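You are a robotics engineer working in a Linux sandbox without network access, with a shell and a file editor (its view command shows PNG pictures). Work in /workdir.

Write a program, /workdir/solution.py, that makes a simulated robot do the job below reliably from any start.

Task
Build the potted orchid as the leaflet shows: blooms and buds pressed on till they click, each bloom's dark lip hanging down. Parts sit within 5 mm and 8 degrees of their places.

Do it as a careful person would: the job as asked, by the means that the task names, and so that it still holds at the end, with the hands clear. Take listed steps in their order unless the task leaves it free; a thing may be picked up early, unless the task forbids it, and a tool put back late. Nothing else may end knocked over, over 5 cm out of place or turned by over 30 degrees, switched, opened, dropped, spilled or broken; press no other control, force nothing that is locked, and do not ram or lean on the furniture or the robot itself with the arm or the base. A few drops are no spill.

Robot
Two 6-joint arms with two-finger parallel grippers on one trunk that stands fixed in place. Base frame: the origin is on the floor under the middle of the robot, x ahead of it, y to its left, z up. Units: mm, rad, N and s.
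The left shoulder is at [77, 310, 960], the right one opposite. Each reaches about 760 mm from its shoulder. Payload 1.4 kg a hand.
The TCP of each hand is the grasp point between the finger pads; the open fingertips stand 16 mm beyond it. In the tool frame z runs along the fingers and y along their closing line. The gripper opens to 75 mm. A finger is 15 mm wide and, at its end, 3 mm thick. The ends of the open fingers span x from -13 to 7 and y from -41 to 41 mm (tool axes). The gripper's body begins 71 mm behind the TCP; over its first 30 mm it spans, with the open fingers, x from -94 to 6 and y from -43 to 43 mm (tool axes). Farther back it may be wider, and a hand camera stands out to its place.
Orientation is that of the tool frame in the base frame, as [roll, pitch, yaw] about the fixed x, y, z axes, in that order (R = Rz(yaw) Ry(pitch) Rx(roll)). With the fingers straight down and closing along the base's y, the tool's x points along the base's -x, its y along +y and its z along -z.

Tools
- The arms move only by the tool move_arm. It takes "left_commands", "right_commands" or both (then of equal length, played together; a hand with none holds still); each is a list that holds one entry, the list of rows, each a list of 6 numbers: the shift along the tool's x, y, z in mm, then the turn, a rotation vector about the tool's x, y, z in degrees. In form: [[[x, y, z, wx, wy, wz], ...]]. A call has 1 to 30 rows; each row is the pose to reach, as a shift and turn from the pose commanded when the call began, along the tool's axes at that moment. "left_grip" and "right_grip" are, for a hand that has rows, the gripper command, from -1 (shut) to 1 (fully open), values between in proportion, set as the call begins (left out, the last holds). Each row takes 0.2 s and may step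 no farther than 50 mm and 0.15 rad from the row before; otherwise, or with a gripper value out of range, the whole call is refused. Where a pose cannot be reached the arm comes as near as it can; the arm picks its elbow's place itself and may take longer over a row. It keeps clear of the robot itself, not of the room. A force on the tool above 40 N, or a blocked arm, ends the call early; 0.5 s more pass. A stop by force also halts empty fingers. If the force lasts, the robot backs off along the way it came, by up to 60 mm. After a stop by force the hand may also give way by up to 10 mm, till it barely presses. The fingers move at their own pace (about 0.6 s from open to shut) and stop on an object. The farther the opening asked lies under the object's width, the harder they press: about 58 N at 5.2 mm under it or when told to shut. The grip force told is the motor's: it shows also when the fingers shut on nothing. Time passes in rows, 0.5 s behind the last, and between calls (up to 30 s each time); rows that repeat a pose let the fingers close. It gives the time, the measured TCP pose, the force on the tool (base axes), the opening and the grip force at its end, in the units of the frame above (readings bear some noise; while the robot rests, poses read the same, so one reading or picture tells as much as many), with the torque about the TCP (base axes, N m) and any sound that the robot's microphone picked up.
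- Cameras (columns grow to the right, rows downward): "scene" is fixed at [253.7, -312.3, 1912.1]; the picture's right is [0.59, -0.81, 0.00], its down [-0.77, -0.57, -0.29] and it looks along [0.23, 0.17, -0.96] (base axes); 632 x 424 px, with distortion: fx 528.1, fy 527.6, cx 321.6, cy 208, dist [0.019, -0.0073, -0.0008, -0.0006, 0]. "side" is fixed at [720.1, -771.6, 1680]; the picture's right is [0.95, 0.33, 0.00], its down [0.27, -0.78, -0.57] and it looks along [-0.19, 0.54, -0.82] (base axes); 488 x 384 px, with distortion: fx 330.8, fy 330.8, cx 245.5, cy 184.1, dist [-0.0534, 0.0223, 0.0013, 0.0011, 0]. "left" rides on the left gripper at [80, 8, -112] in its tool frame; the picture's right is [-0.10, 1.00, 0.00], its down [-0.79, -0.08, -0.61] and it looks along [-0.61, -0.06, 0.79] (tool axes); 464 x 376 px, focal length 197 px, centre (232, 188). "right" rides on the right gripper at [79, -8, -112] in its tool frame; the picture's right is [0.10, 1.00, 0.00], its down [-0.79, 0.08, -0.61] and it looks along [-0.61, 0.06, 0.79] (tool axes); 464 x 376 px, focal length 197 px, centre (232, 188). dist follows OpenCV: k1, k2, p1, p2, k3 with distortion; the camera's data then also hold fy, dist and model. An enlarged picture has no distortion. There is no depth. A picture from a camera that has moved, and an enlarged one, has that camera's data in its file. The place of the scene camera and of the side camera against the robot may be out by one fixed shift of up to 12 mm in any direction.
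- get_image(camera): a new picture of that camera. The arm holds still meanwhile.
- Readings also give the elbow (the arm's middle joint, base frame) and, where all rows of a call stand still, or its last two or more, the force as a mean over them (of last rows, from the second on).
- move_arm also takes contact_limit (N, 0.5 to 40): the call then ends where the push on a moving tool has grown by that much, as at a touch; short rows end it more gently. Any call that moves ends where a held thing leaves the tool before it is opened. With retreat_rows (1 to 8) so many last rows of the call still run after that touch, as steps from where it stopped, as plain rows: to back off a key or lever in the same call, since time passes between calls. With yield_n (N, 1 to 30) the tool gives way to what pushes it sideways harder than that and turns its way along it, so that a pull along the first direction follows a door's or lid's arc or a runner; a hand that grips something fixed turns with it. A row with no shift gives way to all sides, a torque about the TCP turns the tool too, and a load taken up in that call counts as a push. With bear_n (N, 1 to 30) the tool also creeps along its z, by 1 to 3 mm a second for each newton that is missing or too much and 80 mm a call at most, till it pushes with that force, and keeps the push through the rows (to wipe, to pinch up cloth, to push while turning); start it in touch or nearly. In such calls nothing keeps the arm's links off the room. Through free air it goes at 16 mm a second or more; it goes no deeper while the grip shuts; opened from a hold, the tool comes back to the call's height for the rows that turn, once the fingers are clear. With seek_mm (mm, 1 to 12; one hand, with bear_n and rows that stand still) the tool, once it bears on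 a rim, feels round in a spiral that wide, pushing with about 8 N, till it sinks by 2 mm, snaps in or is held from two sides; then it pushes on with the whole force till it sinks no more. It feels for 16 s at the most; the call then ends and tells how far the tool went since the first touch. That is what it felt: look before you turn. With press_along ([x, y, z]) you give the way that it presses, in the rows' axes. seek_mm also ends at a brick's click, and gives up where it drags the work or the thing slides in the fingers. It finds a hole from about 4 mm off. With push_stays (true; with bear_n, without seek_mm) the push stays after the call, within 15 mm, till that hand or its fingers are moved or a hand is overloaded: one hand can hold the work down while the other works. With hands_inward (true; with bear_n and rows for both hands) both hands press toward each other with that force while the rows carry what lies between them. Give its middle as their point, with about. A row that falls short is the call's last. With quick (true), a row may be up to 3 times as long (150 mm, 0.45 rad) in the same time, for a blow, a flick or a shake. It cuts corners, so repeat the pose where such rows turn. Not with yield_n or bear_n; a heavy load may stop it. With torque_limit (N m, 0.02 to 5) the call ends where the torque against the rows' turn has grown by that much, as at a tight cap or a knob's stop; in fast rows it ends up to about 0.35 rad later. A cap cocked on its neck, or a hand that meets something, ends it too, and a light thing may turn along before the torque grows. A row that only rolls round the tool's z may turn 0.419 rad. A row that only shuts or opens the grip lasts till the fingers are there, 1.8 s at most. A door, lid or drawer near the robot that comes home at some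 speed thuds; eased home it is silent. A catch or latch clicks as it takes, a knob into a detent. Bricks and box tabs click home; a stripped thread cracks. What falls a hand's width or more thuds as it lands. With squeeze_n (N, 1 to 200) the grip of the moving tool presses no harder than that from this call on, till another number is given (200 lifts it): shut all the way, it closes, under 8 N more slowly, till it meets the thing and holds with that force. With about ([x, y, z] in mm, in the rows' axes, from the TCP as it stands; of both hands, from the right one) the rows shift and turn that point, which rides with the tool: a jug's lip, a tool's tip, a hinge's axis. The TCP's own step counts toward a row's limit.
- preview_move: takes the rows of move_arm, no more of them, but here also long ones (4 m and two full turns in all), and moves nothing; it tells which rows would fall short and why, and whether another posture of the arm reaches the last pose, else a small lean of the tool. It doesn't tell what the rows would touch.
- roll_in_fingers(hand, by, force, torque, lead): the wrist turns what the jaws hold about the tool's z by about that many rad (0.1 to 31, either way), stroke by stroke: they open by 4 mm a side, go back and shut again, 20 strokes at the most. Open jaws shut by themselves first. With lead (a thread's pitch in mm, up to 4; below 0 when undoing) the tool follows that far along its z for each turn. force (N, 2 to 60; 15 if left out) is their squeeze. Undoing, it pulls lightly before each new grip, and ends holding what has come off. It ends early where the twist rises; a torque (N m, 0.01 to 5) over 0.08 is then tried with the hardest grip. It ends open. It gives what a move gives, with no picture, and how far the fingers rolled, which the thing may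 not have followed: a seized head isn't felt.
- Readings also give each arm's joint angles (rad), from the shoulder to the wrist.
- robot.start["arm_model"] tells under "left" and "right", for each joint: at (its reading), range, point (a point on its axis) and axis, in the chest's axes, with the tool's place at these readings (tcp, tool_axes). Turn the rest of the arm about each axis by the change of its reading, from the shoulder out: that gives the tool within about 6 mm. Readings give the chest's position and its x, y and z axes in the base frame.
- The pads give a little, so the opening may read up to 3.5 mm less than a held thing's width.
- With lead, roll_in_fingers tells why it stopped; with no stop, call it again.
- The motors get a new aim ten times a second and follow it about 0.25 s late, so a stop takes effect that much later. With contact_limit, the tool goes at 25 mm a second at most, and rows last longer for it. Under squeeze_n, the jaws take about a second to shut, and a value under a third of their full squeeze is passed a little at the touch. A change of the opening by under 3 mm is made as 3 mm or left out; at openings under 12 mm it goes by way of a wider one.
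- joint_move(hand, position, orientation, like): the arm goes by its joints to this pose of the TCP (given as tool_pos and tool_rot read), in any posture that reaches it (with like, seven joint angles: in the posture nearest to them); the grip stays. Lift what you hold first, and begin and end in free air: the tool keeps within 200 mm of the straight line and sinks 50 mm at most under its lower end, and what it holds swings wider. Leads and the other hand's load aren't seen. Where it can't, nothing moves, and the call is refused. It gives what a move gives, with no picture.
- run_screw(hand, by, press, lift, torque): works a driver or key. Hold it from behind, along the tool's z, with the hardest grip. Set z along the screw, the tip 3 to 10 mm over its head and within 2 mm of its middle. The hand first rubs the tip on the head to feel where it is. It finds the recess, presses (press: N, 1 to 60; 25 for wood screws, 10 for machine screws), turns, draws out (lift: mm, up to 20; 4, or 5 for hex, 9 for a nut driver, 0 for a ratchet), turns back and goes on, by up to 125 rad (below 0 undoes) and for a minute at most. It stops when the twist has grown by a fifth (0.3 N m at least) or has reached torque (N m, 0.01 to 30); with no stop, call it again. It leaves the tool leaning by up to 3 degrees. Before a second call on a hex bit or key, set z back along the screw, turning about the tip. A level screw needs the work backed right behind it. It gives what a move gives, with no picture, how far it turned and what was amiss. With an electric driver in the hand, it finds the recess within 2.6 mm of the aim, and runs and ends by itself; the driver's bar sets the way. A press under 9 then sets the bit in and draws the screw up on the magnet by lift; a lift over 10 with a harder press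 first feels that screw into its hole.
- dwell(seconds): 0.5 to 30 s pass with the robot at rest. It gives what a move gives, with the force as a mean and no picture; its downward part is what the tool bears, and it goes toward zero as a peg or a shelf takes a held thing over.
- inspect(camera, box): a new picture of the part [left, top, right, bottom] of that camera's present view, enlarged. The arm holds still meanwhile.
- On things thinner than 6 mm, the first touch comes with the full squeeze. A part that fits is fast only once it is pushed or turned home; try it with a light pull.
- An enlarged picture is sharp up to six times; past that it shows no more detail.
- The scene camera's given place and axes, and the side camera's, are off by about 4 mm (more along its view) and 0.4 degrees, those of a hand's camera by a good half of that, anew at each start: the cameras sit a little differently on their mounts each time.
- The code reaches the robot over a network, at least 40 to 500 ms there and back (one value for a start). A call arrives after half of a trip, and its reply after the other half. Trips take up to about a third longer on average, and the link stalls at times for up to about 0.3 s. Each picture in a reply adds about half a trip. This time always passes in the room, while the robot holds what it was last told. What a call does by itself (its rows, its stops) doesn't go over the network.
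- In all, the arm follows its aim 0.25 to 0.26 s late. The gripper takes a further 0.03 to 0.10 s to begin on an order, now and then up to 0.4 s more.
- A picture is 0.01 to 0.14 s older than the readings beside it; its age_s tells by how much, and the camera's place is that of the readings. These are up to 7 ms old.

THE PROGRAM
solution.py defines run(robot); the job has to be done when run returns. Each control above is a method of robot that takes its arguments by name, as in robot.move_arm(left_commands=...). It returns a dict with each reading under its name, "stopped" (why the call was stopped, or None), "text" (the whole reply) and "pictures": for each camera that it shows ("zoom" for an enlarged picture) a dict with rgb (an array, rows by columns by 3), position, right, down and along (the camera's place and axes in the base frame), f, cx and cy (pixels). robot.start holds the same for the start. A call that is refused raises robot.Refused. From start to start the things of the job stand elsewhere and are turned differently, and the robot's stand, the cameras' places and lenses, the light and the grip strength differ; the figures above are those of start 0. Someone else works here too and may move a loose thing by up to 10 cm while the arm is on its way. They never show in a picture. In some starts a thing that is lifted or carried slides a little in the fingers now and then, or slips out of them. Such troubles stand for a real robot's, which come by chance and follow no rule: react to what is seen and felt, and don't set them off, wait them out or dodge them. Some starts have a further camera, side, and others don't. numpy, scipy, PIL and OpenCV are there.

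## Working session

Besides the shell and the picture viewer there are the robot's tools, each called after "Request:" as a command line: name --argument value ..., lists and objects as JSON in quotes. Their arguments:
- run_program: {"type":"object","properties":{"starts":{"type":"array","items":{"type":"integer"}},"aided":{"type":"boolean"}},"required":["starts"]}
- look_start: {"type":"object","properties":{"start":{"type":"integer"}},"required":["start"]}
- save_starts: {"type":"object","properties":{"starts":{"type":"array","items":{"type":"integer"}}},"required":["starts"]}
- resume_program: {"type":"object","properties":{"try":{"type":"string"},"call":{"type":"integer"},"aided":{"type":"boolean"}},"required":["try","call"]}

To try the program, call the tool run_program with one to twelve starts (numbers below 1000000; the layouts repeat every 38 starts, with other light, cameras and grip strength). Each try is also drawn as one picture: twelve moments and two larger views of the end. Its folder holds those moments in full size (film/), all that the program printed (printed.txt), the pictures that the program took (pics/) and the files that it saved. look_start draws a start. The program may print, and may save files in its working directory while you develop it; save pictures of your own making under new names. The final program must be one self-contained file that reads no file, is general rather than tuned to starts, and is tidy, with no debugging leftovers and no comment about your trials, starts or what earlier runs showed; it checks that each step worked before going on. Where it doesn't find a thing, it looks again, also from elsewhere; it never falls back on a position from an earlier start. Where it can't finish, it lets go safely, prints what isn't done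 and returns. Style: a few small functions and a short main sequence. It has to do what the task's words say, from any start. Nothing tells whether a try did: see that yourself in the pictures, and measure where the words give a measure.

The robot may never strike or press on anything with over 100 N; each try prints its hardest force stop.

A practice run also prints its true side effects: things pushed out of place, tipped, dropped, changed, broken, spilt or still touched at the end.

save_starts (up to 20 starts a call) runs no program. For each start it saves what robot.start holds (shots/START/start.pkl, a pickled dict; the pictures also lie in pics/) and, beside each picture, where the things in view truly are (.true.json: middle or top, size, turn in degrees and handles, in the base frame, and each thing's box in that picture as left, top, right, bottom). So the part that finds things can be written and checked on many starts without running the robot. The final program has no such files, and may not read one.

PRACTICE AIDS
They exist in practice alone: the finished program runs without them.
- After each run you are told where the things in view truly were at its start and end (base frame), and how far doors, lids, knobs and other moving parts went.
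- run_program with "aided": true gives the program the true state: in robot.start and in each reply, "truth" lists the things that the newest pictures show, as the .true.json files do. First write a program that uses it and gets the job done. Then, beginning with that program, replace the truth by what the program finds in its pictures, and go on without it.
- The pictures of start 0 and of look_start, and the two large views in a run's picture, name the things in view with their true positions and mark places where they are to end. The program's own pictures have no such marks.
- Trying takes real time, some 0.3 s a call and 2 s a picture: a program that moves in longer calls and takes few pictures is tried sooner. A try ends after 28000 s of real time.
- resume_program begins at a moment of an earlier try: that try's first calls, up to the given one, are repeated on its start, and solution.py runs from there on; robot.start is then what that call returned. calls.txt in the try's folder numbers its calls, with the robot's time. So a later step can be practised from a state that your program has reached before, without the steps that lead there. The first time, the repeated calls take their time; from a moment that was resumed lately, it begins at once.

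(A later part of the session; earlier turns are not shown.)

```bash
cd /workdir; ls; wc -l dev/src/*
```

```text
__pycache__
dev
pics
runs
shots
solution.py
start0
   149 dev/src/a_geom.py
   184 dev/src/b_models.py
   316 dev/src/c_vision.py
   221 dev/src/d_find.py
   241 dev/src/e_arm.py
   148 dev/src/f_space.py
   249 dev/src/g_cell.py
   481 dev/src/h_plan.py
   226 dev/src/i_look.py
   468 dev/src/j_hand.py
    94 dev/src/k_main.py
  2777 total
```

```bash
cd /workdir; cat dev/src/h_plan.py
```

```text
# ---------------------------------------------------------------- where the parts belong

class Seat:
    """A part's pose in the part that takes it. It goes in by depth against that part's z; the hand may leave it short by slack."""

    def __init__(self, kind, base, T, depth, slack):
        self.kind, self.base, self.T, self.depth, self.slack = kind, base, T, depth, slack
        self.variants = np.array([T @ turn(Z, roll) for roll in range(0, 360, 20 if kind == "bud" else 360)])

    def offset(self, thing, base):
        """How far a thing is out of this seat: across (mm), along (mm) and in angle (degrees)."""
        T = inv(base.T) @ thing.T
        miss = T[:3, 3] - self.T[:3, 3]
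        return np.hypot(*miss[:2]), miss[2], angle(T[:3, 2], Z) if self.kind == "bud" else gap(T, self.T)[1]


def leaflet_steps():
    """The seats in the leaflet's order: long leaves, short leaves, then each spike with its blooms and its bud."""
    seats = [Seat(kind, "pot", turn(Z, heading) @ shift(out, 0, SOIL - LEAF_DEPTH), LEAF_DEPTH, 2)
             for kind, heading, out in (("long leaf", 90, 34), ("long leaf", -90, 34), ("short leaf", 0, 28), ("short leaf", 180, 28))]
    for spike, y in ("tall spike", 14), ("short spike", -14):
        seats.append(Seat(spike, "pot", frame(-X, -Y, (0, y, SOIL - SPIKE_DEPTH)), SPIKE_DEPTH, 2))
        seats += [Seat("bloom" if root else "bud", spike, shift(x, y, COLLAR), PEG_TIP - COLLAR, 4.2) for x, y, root in PEGS[spike]]
    return seats


LEAF_DEPTH, SPIKE_DEPTH = 22.0, 35.0
SEATS = leaflet_steps()


def finished_plant(T):
    """The pot at T and all parts as they will sit in it."""
    parts = [Thing("pot", T)]
    for seat in SEATS:
        parts.append(Thing(seat.kind, seat.T, next(part for part in parts if part.kind == seat.base)))
    return parts


# ---------------------------------------------------------------- choosing grasps and places

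BACK_OFF = 40.0  # mm from which the fingers come straight to a grasp
LIFT = 35.0 * Z
HOVER = 20.0  # mm short of its hole at which a part is first looked at
PINCH_ROOM = 18.0  # mm by which the fingers open wider than what they pinch
WEAK = 2.6  # the cost from which a grasp will do for carrying, but not for pushing a part home
DIRECT, RELAYED = "direct", "relayed"
DETOUR = 1.6  # the cost of laying a thing down on its way
AWKWARD = 5.0  # the cost from which two hands are too cramped to work at one peg
EDGE_ROOM = 60.0  # mm kept between the table's edge and a thing that is laid down
POT_ROOM = 14.0  # mm kept free beside the pot's way
SHOVE = 40.0  # mm by which the pot may push the rack ahead of it, on a table that stands far off


def grip_sites(kind):
    """Where the fingers can hold a thing: middle, closing direction, width, and how much less it is liked."""
    if kind == "bloom":
        return [((0, 0, 13.5), (np.cos(a), np.sin(a), 0), 44.5, 0) for a in np.radians(range(0, 180, 10))]
    if kind == "bud":
        rolled = [(np.sin(a), np.cos(a), 0) for a in np.radians([0, 15, -15, 30, -30])]
        return ([((0, 0, z), y, width, cost + abs(y[0])) for y in rolled for z, width, cost in ((17, 15.4, 0), (7, 10, 0.3))]
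                + [((0, 0, 13.5), Z, 27, WEAK + 1)])
    if "leaf" in kind:
        rib, normal, half = BLADES[kind]
        return ([((x, 0, z), Y, 14, -x / 8) for x in (0, -2, -3.5) for z in (33, 30, 27)] + [((0, 0, z), X, 5, 0.3) for z in (31, 28)]
                + [((-2, 0, 33), (-0.4 * roll, 1, roll), 14 + 11 * abs(roll), WEAK + abs(roll)) for roll in (0.25, -0.25, 0.45, -0.45)]
                + [(rib[i], Y + normal[i] * roll, 2 * half[i], WEAK + 5 * abs(roll)) for i, roll in ((5, 0), (6, 0), (7, 0), (6, 0.2), (6, -0.2))]
                + [(rib[i] + Y * side * (half[i] - 8), normal[i], 6, WEAK + i / 20) for i in (3, 5, 7) for side in (1, -1)])
    stem, sites = STEMS[kind], [((0, 39, 0), X, 10, 0.5)]
    for i in range(8, 130, 8):
        across = np.cross(unit(stem[i + 1] - stem[i - 1]), Z)
        sites += [(stem[i], across * np.cos(a) + Z * np.sin(a), 6, abs(i - 45) / 60 + abs(a)) for a in np.radians([0, 20, -20, 40, -40])]
    return sites + [((x, y, 2), (np.cos(a), np.sin(a), 0), 9.5, np.hypot(x, y) / 150 if np.hypot(x, y) < 170 else WEAK)
                    for x, y, _ in PEGS[kind] for a in np.radians(range(0, 180, 15))]


def far_grasps(kind):
    """Tool poses, widths and costs that hold a bloom short of its middle, for one that lies at the end of an arm's reach."""
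    return [(turn(Z, heading) @ shift(-short, 0, 13.5) @ turn(Y, 180 - tilt) @ shift(-1.5, 0, -11.5), 44.5 - short / 3, WEAK + short / 4)
            for heading in range(0, 360, 8) for tilt in (51, 54, 57) for short in (2, 6, 10) if kind == "bloom"]


def between_pads(points, spare=1.5):
    """The opening at which the fingers meet some points (tool frame), if they come a little off."""
    x, y, z = points.T
    low, high, inner = (np.interp(spare - z, -FINGER[:, 0], FINGER[:, i]) for i in (1, 2, 3))
    return 2 * (np.abs(y) - inner)[(z < FINGER[0, 0] + spare) & (x > low - spare) & (x < high + spare)].max(initial=0)


class Grasps:
    """Tool poses in a thing's frame that hold it, with the fingers' width, their opening before and after, and a cost."""

    def __init__(self, kind):
        rows = [(frame(y, X if abs(y[0]) < 0.9 else Z, c) @ turn(Z, a) @ turn(X, flip) @ shift(-1.5, 0, -depth), w, cost + (depth - 7) / 15)
                for c, y, w, cost in grip_sites(kind) for a in range(0, 360, 6) for flip in (90, -90) for depth in (11.5, 7, 9.5)[:2 + (kind == "bud")]]
        T, width, cost = (np.array(v) for v in zip(*rows, *far_grasps(kind)))
        tree, keep = cKDTree(MODELS[kind].skin(1.2)), np.flatnonzero((np.abs(T[:, 2, 2]) > 0.45) | (kind not in STEMS))
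        for back, wider, least in (0, 1, -0.6), (0, 15, 2.5), (12, 15, 2.5), (25, 15, 2.5):
            parts = np.array_split(keep, len(keep) // 1000 + 1)
            keep = np.concatenate([k[gap_to(tree, carry(T[k] @ shift(z=-back), hand_balls(width[k] + wider)), 3).min(1) > least] for k in parts])
        if "leaf" in kind:
            on_blade = np.array([between_pads(apply(inv(T[k]), tree.data)) - width[k] if cost[k] < WEAK else 0 for k in keep])
            cost[keep] += np.maximum(on_blade - 0.8, 0) / 2.5
            keep = keep[on_blade < 3.5]
        self.T, self.width, self.cost = T[keep], width[keep], cost[keep]
        self.opening, self.release = self.width + 15, np.maximum(self.width + 9, 14)
        if kind == "bloom":
            self.cost += np.arccos(-self.T[:, 2, 2].clip(-1, 1))
        if kind == "bud":
            self.cost += np.maximum(-self.T[:, 2, 2] - 0.5, 0)

    def likeness(self, k):
        """For each grasp, how like one of them it is (0 to 1)."""
        return np.maximum(1 - np.linalg.norm((self.T - self.T[k]) * [1, 1, 1, 0.04], axis=(1, 2)), 0)


grasps_of = functools.lru_cache(None)(Grasps)


class Station:
    """Poses, any of which will do, at which a hand takes or leaves a thing; the way out from there, and the obstacles.

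    pinches tells for each arm how its partner could pinch the thing home meanwhile: costs and the room that the partner takes.
    """

    def __init__(self, poses, away, space, firm=False, pinches=None):
        self.poses, self.away, self.space, self.firm, self.pinches = np.reshape(poses, (-1, 4, 4)), away, space, firm, pinches
        self.known = {}

    def crowding(self, arm, poses, openings):
        """For tool poses there: a cost for lack of room, infinite where the hand can't come and go."""
        keys = [(arm, T.tobytes(), opening) for T, opening in zip(poses, openings)]
        new = [i for i, key in enumerate(keys) if key not in self.known]
        if new:
            self.known.update(zip([keys[i] for i in new], self.measure(arm, poses[new], openings[new])))
        return np.array([self.known[key] for key in keys])

    def measure(self, arm, poses, openings):
        cost = self.partnering(arm, poses, openings) if self.pinches else np.zeros(len(poses))
        left = np.flatnonzero(np.isfinite(cost))
        for out, back, least in (0, 0, -2.6), (0, BACK_OFF, 4), (1, 0, 2), (0, 4, 0), (0, 18, 1.5), (0.5, 0, 1):
            if len(left) and (self.away.any() or not out):
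                room = self.space.room(arm, shift(*out * self.away) @ poses[left] @ shift(z=-back), openings[left], enough=least + 4)
                cost[left] += np.where(room > least, (least + 4 - room) / 8, np.inf)
                left = left[room > least]
        for pivot in (-12, -7, 7, 12) if self.firm and len(left) else ():
            room = self.space.room(arm, poses[left] @ pivoted(Y, pivot), openings[left], enough=0)
            cost[left] += np.clip(-1 - room, 0, 4) * 20 / pivot ** 2
        return cost

    def partnering(self, arm, poses, openings):
        balls, cost = arm.balls(arm.kin.inverse(poses)[0], openings - 10), np.full(len(poses), np.inf)
        for effort, partner in self.pinches[arm]:
            left = np.flatnonzero(cost > effort / 3)
            left = left[partner.clearance(balls[left, :2 * len(FINGER_BALLS):3], 2, False) > 1.5]
            room = partner.clearance(balls[left], 6, False)
            cost[left] = np.minimum(cost[left], np.where(room > 1.5, effort / 3 + (6 - room) / 8, np.inf))
        return cost


def swept(cell, arm, P, opening):
    """An arm that comes straight to a tool pose, as an obstacle."""
    qs = arm.joints(P @ np.array([shift(z=-back) for back in (0, BACK_OFF / 2, BACK_OFF)]))
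    return Space(cell.table, [], np.concatenate(arm.balls(qs, opening)), berth=0)


def seat_station(cell, seat, plant):
    """Where a hand leaves a part in its seat, on a plant built so far; on a peg, if it can be, with room for the other hand to pinch."""
    base, short, space, pinches = next(part for part in plant if part.kind == seat.base), seat.slack / 2, Space(cell.table, plant), {}
    if seat.base != "pot":
        poses, cost = clear_pinches(cell.table, seat.kind, base.T @ seat.T, plant)
        for arm in cell.arms:
            costs = rank_pinches(arm, seat.kind, poses, cost, space, 100)
            pinches[cell.other(arm)] = [(costs[k], swept(cell, arm, poses[k], pinch_opening(seat.kind))) for k in some_of(costs / 2, 20, cell.rng)]
    for partners in pinches, None:
        station = Station(base.T @ shift(z=short) @ seat.variants, base.T[:3, 2] * (seat.depth - short + HOVER), space, True, partners)
        if not partners or easiest(cell.arms, seat.kind, goal=station) < AWKWARD:
            return station


def strain(arm, poses):
    """For tool poses: a cost for being near the end of the arm's reach, infinite beyond, or near where it had a setback."""
    qs, margin = arm.kin.inverse(poses)
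    cost = 6 * np.maximum(0.3 - margin, 0) + sum(1.5 * np.maximum(1 - travel(qs, q) / 300, 0) for q in arm.setbacks)
    return np.where(margin > 0.05, cost, np.inf).reshape(poses.shape[:-2])


def rank(arm, cost, stops, wanted=1):
    """Costs of options that each take the hand to some stops (station, tool poses, openings), the cheapest few at least."""
    cost = cost + sum(strain(arm, poses) for _, poses, _ in stops)
    order, total = np.argsort(cost, kind="stable")[:np.isfinite(cost).sum()], np.full(len(cost), np.inf)
    for i in range(0, len(order), 100):
        part = order[i:i + 100]
        if (total < cost[part[0]] + 0.4).sum() >= wanted:
            break
        total[part] = cost[part]
        for station, poses, openings in stops:
            part = part[np.isfinite(total[part])]
            total[part] += station.crowding(arm, poses[part], np.broadcast_to(openings, len(cost))[part])
    return total


def rank_grasps(arm, kind, start=None, goal=None, wanted=1):
    """For each grasp, the cost of taking a thing at one station and of leaving it at another; either may be left out."""
    grasps, n = grasps_of(kind), len(goal.poses) if goal else 1
    k = np.tile(np.arange(len(grasps.T)), n)
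    stops = [(goal, (goal.poses[:, None] @ grasps.T).reshape(-1, 4, 4), grasps.release[k])] if goal else []
    stops += [(start, start.poses @ grasps.T[k], grasps.opening[k])] if start else []
    cost = np.where((grasps.cost >= WEAK) & bool(goal and goal.firm), np.inf, grasps.cost)
    cost += sum(0.8 * grasps.likeness(i) for tried, i in arm.tried if tried == kind)
    return rank(arm, cost[k], stops, wanted).reshape(n, -1).min(0)


def cheapest(arms, costs):
    """Cost, arm and number of the best option, given a function that tells an arm's costs."""
    options = [(np.r_[costs(arm), np.inf], arm) for arm in arms]
    return min(((cost.min(), arm, cost.argmin()) for cost, arm in options), key=lambda option: option[0])


def easiest(arms, kind, start=None, goal=None):
    return min(rank_grasps(arm, kind, start, goal).min() for arm in arms)


def some_of(costs, n, rng):
    """The numbers of up to n finite costs, mostly of the cheapest."""
    return np.argsort(costs + rng.exponential(0.7, len(costs)))[:min(n, np.isfinite(costs).sum())]


def beside_hand(cell, kind, local, width, costs):
    """The costs of grasps, with more for coming near a hand that holds the thing at local, and then opens and draws back."""
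    grasps, k, total = grasps_of(kind), some_of(costs, 250, cell.rng), np.full(len(costs), np.inf)
    giver = carry(np.array([shift(z=-back) for back in (0, 0, 15, 30)]), hand_balls(width + np.array([0, 15, 15, 15])))
    space = Space(cell.table, [], giver.reshape(-1, 4), berth=0)
    total[k] = costs[k] + 1 + (local @ grasps.T[k])[:, 2, 2]
    for back in 0, 20, 40:
        k = k[np.isfinite(total[k])]
        room = space.clearance(carry(local @ grasps.T[k] @ shift(z=-back), hand_balls(grasps.opening[k])), 12, False)
        total[k] += np.where(room > 3, (12 - room) / 12, np.inf)
    return total


def rank_relays(cell, arm, kind, start, goal):
    """For some grasps, the cost of taking a thing at one station and of handing it over for the other hand to leave at another."""
    grasps, first = grasps_of(kind), rank_grasps(arm, kind, start, wanted=400)
    second, total = rank_grasps(cell.other(arm), kind, goal=goal, wanted=100), np.full(len(first), np.inf)
    for k in some_of(first / 3, 30, cell.rng):
        total[k] = first[k] / 2 + beside_hand(cell, kind, inv(grasps.T[k]), grasps.width[k], second).min()
    return total


def best_grasp(cell, thing, goal, arms=None, relayed=False):
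    start, ranking = Station(thing.T, LIFT * thing.loose, cell.space(without=[thing])), functools.partial(rank_relays, cell) if relayed else rank_grasps
    return cheapest(arms or cell.arms, lambda arm: ranking(arm, thing.kind, start, goal))


def find_meeting(cell, giver, goal):
    """A tool pose in mid-air at which the other hand can take over what a hand holds, and its grasp, which suits a goal."""
    thing, taker, space, grasps = giver.held, cell.other(giver), cell.space(), grasps_of(giver.held.kind)
    costs = beside_hand(cell, thing.kind, thing.local, giver.width, rank_grasps(taker, thing.kind, goal=goal, wanted=300))
    ks, poses = some_of(2 * costs, 25, cell.rng), np.tile(np.eye(4), (12000, 1, 1))
    poses[:, :3, :3] = Rotation.random(len(poses), cell.rng).as_matrix()
    poses[:, :3, 3] = cell.rng.uniform((cell.table[0, 0] + 80, -300, TABLE + 80), (600, 300, TABLE + 400), (len(poses), 3))
    poses = poses[np.isfinite(strain(giver, poses))]
    cost = costs[ks] + (strain(giver, poses) + poses[:, 2, 3] / 300)[:, None] + strain(taker, poses[:, None] @ thing.local @ grasps.T[ks])
    best = np.argsort(cost.min(1, initial=np.inf))[:400]
    for i in best[space.room(giver, poses[best], giver.width, giver.load, 25) >= 25]:
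        if np.isfinite(cost[i]).any():
            k, backs = ks[cost[i].argmin()], np.array([shift(z=-back) for back in (0, 40, 80)])
            coming, giving = poses[i] @ thing.local @ grasps.T[k] @ backs, Space(cell.table, [], giver.balls(giver.joints(poses[i]))[0], berth=0)
            if min(space.room(giver, poses[i] @ backs, giver.width).min(), space.room(taker, coming, grasps.opening[k]).min(),
                   4 * giving.room(taker, coming, grasps.opening[k]).min()) > 11:
                return poses[i], k
    raise Trouble(f"the hands can't pass a {thing.kind} on")


def resting_places(cell, thing, up, shunned=np.zeros((0, 3))):
    """Poses in which a thing could be laid down that way up, clear of all else and of some shunned points; not on a board's edge."""
    flat = ("leaflet", "pad") if thing.kind in STEMS else ("leaflet", "pad", "board")
    tree = cKDTree(np.concatenate([t.skin for t in cell.things if t is not thing and t.kind not in flat] + [shunned])[:, :2])
    paper = cKDTree(cell.all("leaflet")[0].skin)
    rng, low, high = cell.rng, cell.table[0] + EDGE_ROOM, (700, cell.table[1, 1] - EDGE_ROOM)
    poses = np.array([shift(*rng.uniform(low, high), 0) @ level(up, rng.uniform(0, 360)) @ shift(*-thing.model.middle) for _ in range(8000)])
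    points = apply(poses, thing.model.skin(9))
    points[..., 2] += TABLE - points[..., 2].min()
    free, feet = inside(cell.table, points).min(1) > EDGE_ROOM, points[:, points[0, :, 2] < TABLE + 10]
    if thing.kind not in STEMS:
        free &= (ground(cell.things, feet, 7) == ground(cell.things, feet, -7)).all(1)
    free[free] = tree.query(points[free][..., :2], distance_upper_bound=20)[0].min(1) > 18
    free[free] = paper.query(points[free], distance_upper_bound=50)[0].min(1) > 45
    return np.array([settle(thing.kind, T, cell.things) for T in poses[free][:2500]]).reshape(-1, 4, 4)


def handiness(places, kind, costs, rng):
    """For resting poses of one tilt: how well some arms get there with the grasps that have a finite cost for them (0: not at all)."""
    grasps, total = grasps_of(kind), np.zeros(len(places))
    for arm in costs if len(places) else ():
        which = np.flatnonzero(np.isfinite(costs[arm]))
        balls = carry(places[0] @ grasps.T[which], hand_balls(grasps.opening[which]))
        which = which[(balls[..., 2] - balls[..., 3]).min(1, initial=FAR) > apply(places[0], MODELS[kind].vertices)[:, 2].min() - 2]
        if len(which):
            which = which[some_of(costs[arm][which], 70, rng)]
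            total += np.exp(-costs[arm][which] - 2 * strain(arm, places[:, None] @ grasps.T[which])).sum(1)
    return total


def find_stopover(cell, thing, goal, shunned=np.zeros((0, 3)), future=()):
    """A station to lay a thing down at, and the cost of going on to a goal by way of it. future: parts to come.

    If there is none to go on from, it is one where the thing is easy to take: for an arm that suits the goal or, if that arm
    is no use where it lies now, for the other one, which can hand it over; or else for any.
    """
    kind, now, later = thing.kind, cell.space(without=[thing]), cell.space(without=[thing], more=future)
    start, places = Station(thing.T, LIFT, now), {}
    onward, anyhow = {arm: rank_grasps(arm, kind, goal=goal, wanted=300) for arm in cell.arms}, dict.fromkeys(cell.arms, grasps_of(kind).cost)
    suited = [arm for arm in cell.arms if np.isfinite(onward[arm]).any()]
    relayed = kind not in FLOWERS and not future and any(easiest([arm], kind, start) < np.inf for arm in suited)
    nearer = {cell.other(arm) if relayed else arm: anyhow[arm] for arm in suited}
    for aim, takers in (goal, onward), (None, nearer), (None, anyhow):
        for up in dict.fromkeys([tuple(LAID[kind]), tuple(min(RESTS[kind], key=lambda up: angle(up, thing.T[2, :3])))]):
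            if up not in places:
                poses = resting_places(cell, thing, up, np.concatenate([shunned] + [part.skin for part in future]))
                places[up] = poses, handiness(poses, kind, {arm: rank_grasps(arm, kind, start, wanted=300) for arm in cell.arms}, cell.rng)
            poses, there = places[up]
            score, options = np.minimum(there, 0.3) * np.sqrt(handiness(poses, kind, takers, cell.rng)), []
            for T in poses[some_of(np.where(score > 0, -4 * np.log(score + 1e-30), np.inf), 30, cell.rng)]:
                if len(options) < 4:
                    stopover = Station(T, LIFT, now)
                    cost = easiest(takers, kind, Station(T, LIFT, later), aim) + easiest(cell.arms, kind, start, stopover) / 2
                    options += [(cost + max(1 - inside(cell.table, T[:3, 3]) / 130, 0), stopover)] if cost < np.inf else []
            if options:
                cost, stopover = min(options, key=lambda option: option[0])
                return cost if aim else 20.0 if takers is nearer else 40.0, stopover
    return np.inf, None


def choose_way(cell, things, goal, detour):
    """One of some things, rather a left one, and its way to a goal: direct, relayed by the other hand, or over a stopover."""
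    def best():
        return min(options, key=lambda option: option[0] - option[1].middle[1] / 300)

    kind, options = things[0].kind, [(best_grasp(cell, thing, goal)[0], thing, DIRECT) for thing in things]
    fair = easiest(cell.arms, kind, goal=goal) + detour + 0.5
    if best()[0] > fair:
        options += [(best_grasp(cell, thing, goal, relayed=True)[0], thing, RELAYED) for thing in things if kind not in FLOWERS]
    for thing in sorted(things, key=lambda thing: best_grasp(cell, thing, None)[0] - thing.middle[1] / 300)[:3] if best()[0] > fair else ():
        cost, stopover = find_stopover(cell, thing, goal)
        options.insert(0, (cost + detour, thing, stopover))
        if best()[0] < fair + 2:
            break
    if best()[0] >= 20:
        options += [(best_grasp(cell, thing, goal, relayed=True)[0], thing, RELAYED) for thing in things if kind in FLOWERS]
    return best()[1:]


def choose_rake(cell, thing):
    """An arm, its tool pose with the shut fingertips on top of a thing, and the stroke that draws the thing nearer; or None."""
    points, space, options = apply(thing.T, thing.model.skin(2)), cell.space(without=[thing]), []
    off_middle = np.linalg.norm((points - thing.middle)[:, :2], axis=1)
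    top = max(points[off_middle < off_middle.min() + 4], key=lambda point: point[2])
    for arm, aside, tilt, roll in itertools.product(cell.arms, (0, 20, -20, 40, -40), (30, 42, *range(52, 72, 2)), (0, 60, -60, 75, -75, 90, -90)):
        heading = turn(Z, np.degrees(np.arctan2(*(top - arm.kin.points[0])[1::-1])))
        P, stroke = shift(*top) @ heading @ turn(Y, 180 - tilt) @ turn(Z, roll) @ shift(z=-14), apply(heading @ turn(Z, aside), -60 * X)
        poses = np.array([shift(*stroke * share) @ P for share in np.linspace(0, 1, 4)])
        room = space.room(arm, poses, 0, thing_balls(thing.model, inv(P) @ shift(z=8) @ thing.T), 12).min()
        if room > 3 and inside(cell.table, top + stroke) > EDGE_ROOM:
            options.append((min(strain(arm, P), 2) - room / 12 + abs(aside) / 60, arm, P, stroke))
    return min(options, key=lambda option: option[0])[1:] if options else None


def find_spare_place(cell, arm):
    """A resting pose for what a hand holds, however it holds it."""
    thing, space, options = arm.held, cell.space(), []
    for up in RESTS[thing.kind]:
        places = resting_places(cell, thing, up)
        poses = shift(z=LIFT[2]) @ places @ inv(thing.local)
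        room = space.room(arm, poses, arm.width + 20, enough=LIFT[2])
        cost = strain(arm, poses) - room / 8 + angle(up, LAID[thing.kind]) / 30 - np.minimum(inside(cell.table, places[:, :3, 3]), 120) / 60
        options += [(c, T) for c, T in zip(cost[room > 5], places[room > 5])]
    if not options:
        raise Trouble(f"there is no room to lay down a {thing.kind}")
    return min(options, key=lambda option: option[0])[1]


@functools.lru_cache(None)
def pinch_poses(kind):
    """Tool poses, in the frame of a bloom or bud on its peg, with a finger before it and one behind the peg; their costs and span."""
    top = MODELS[kind].vertices[:, 2].max() + 2
    rows = [(shift(z=top / 2 - 3.5) @ turn(Z, heading) @ turn(X, 90 + tilt) @ turn(Z, roll) @ shift(z=tilt / 20 - 11) @ turn(Z, flip) @ shift(-1.5),
             tilt / 12 + abs(roll) / 10) for heading in range(0, 360, 5) for tilt in (0, 7, 14) for roll in (0, -7, 7) for flip in (0, 180)]
    return *(np.array(v) for v in zip(*rows)), top + 7


def pinch_opening(kind):
    return pinch_poses(kind)[2] + PINCH_ROOM


def clear_pinches(table, kind, T, rest):
    """The pinches of a part seated at T that keep the hand off the rest of the plant, and their costs."""
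    poses, cost, span = pinch_poses(kind)
    poses, space = T @ poses, Space(table, rest)
    keep = np.flatnonzero(poses[:, 2, 2] < 0.2)
    for wider, back, least in (3, 0, -1), (PINCH_ROOM, 0, 1.5), (PINCH_ROOM, 16, 1.5), (PINCH_ROOM, 32, 2):
        keep = keep[space.clearance(carry(poses[keep] @ shift(z=-back), hand_balls(span + wider)), 3, False) > least] if len(keep) else keep
    return poses[keep], cost[keep]


def rank_pinches(arm, kind, poses, cost, space, wanted=1):
    return rank(arm, cost, [(Station(poses, 0 * Z, space), poses, pinch_opening(kind))], wanted)


def pot_path(start, end):
    """Poses on the pot's way to its place; the last stretch goes straight toward the robot."""
    before = shift(np.clip(start[0, 3] - end[0, 3], 0, 25)) @ end
    legs = [(A, B, int(max(np.array(gap(A, B)) / (5, 3))) + 1) for A, B in ((start, before), (before, end))]
    return np.array([between(A, B, (i + 1) / n) for A, B, n in legs for i in range(n)])


def pot_track(start, end):
    """Points that the pot's sides sweep over on its way."""
    sides = [apply(turn(Z, a), box([50.5], np.linspace(-50.5, 50.5, 15), [0])) for a in range(0, 360, 90)]
    return apply(pot_path(start, end), np.concatenate(sides)).reshape(-1, 3)


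def in_track(thing, track):
    return cKDTree(track[:, :2]).query(apply(thing.T, thing.model.skin(5))[:, :2], distance_upper_bound=POT_ROOM)[0].min() < POT_ROOM


def clear_grasps(table, kind, T, rest):
    """The firm grasps of a part seated at T that keep the hand off the rest of the plant, and their costs."""
    grasps, space = grasps_of(kind), Space(table, rest)
    room = [space.clearance(carry(T @ grasps.T @ shift(z=-back), hand_balls(grasps.release)), 5, False) for back in (0, BACK_OFF)]
    keep = (np.min(room, 0) > 1) & (grasps.cost < WEAK)
    return T @ grasps.T[keep], grasps.cost[keep]


def unpaired(cell, T):
    """For the pot at T, a cost for the outermost pegs, at which one hand has to hold the bud while the other pinches it."""
    plant, cost = finished_plant(T), 0
    for i, seat in enumerate(SEATS):
        if seat.kind == "bud":
            station = seat_station(cell, seat, plant[:i + 1])
            cost += np.interp(easiest(cell.arms, "bud", goal=station), (1, AWKWARD), (0, 0.1)) if station.pinches else 0.15
    return cost


def choose_pot_place(cell):
    """Where the pot can be dragged to so that the arms reach every leaf and pinch every peg, with few things in the way."""
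    plant, fixtures = finished_plant(shift(z=TABLE)), [t for t in cell.things if t.kind in FIXTURES]
    needs = [(clear_pinches if part.kind in FLOWERS else clear_grasps)(cell.table, part.kind, part.T, plant[:i])
             for i, part in enumerate(plant) if i and part.kind not in STEMS]
    near = [t for t in cell.things if t.loose and np.linalg.norm(t.middle - cell.pot.middle) < 400 + t.model.radius]
    shoved = [Thing(t.kind, shift(-SHOVE * (t.kind == "rack")) @ t.T) for t in fixtures]

    def blocked(start, end, by=fixtures):
        return (ground(by, pot_track(start, end), 5) > TABLE).any()

    def margin(arm, poses):
        return np.minimum(arm.kin.inverse(poses)[1], arm.kin.inverse(poses @ shift(z=-BACK_OFF))[1] + 0.03)

    def merit(T):
        if blocked(cell.pot.T, T, shoved):
            return -9
        y, off_centre, track = T[1, 3], abs(T[1, 0] - np.sin(np.arctan2(T[1, 3], T[0, 3]))), pot_track(cell.pot.T, T)
        reach = min(max((margin(arm, shift(4, 0, -TABLE) @ T @ turn(Z, off) @ poses) - 0.03 * cost).max() for arm in cell.arms)
                    for poses, cost in needs for off in (-2.5, 2.5))
        effort = sum(0.02 + 0.04 * (t.kind in STEMS) for t in near if in_track(t, track)) + abs(y - cell.pot.T[1, 3]) / 8e3 + off_centre / 4
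        effort += 0.12 * blocked(cell.pot.T, T) + np.interp(y, (-75, -30, 0), (0, 0.05, 0.15))
        return np.interp(reach, (-1, 0.1, 0.18), (-4, 0.1, 0.18)) - effort

    places, checked = [], []
    for y, yaw in itertools.product(range(-185, 126, 10), range(-20, 6, 5)):
        row = (shift(x, y, TABLE) @ turn(Z, yaw) for x in max(cell.table[0, 0] + 172, 430) + np.arange(0, 80, 4))
        for T in itertools.islice((T for T in row if not blocked(T, T)), 1):
            places += [shift(x) @ T for x in (-SHOVE, 0, 20, 40) if x >= 0 or T[0, 3] > 500]
    for value, T in sorted(((merit(T), T) for T in places), key=lambda option: -option[0]):
        if len(checked) > 11 or any(best > value - 0.01 for best, _ in checked):
            break
        if not any(np.less(gap(T, U), (15, 3)).all() for _, U in checked):
            checked.append((value - unpaired(cell, T), T))
    return max(checked, key=lambda option: option[0])[1]
```

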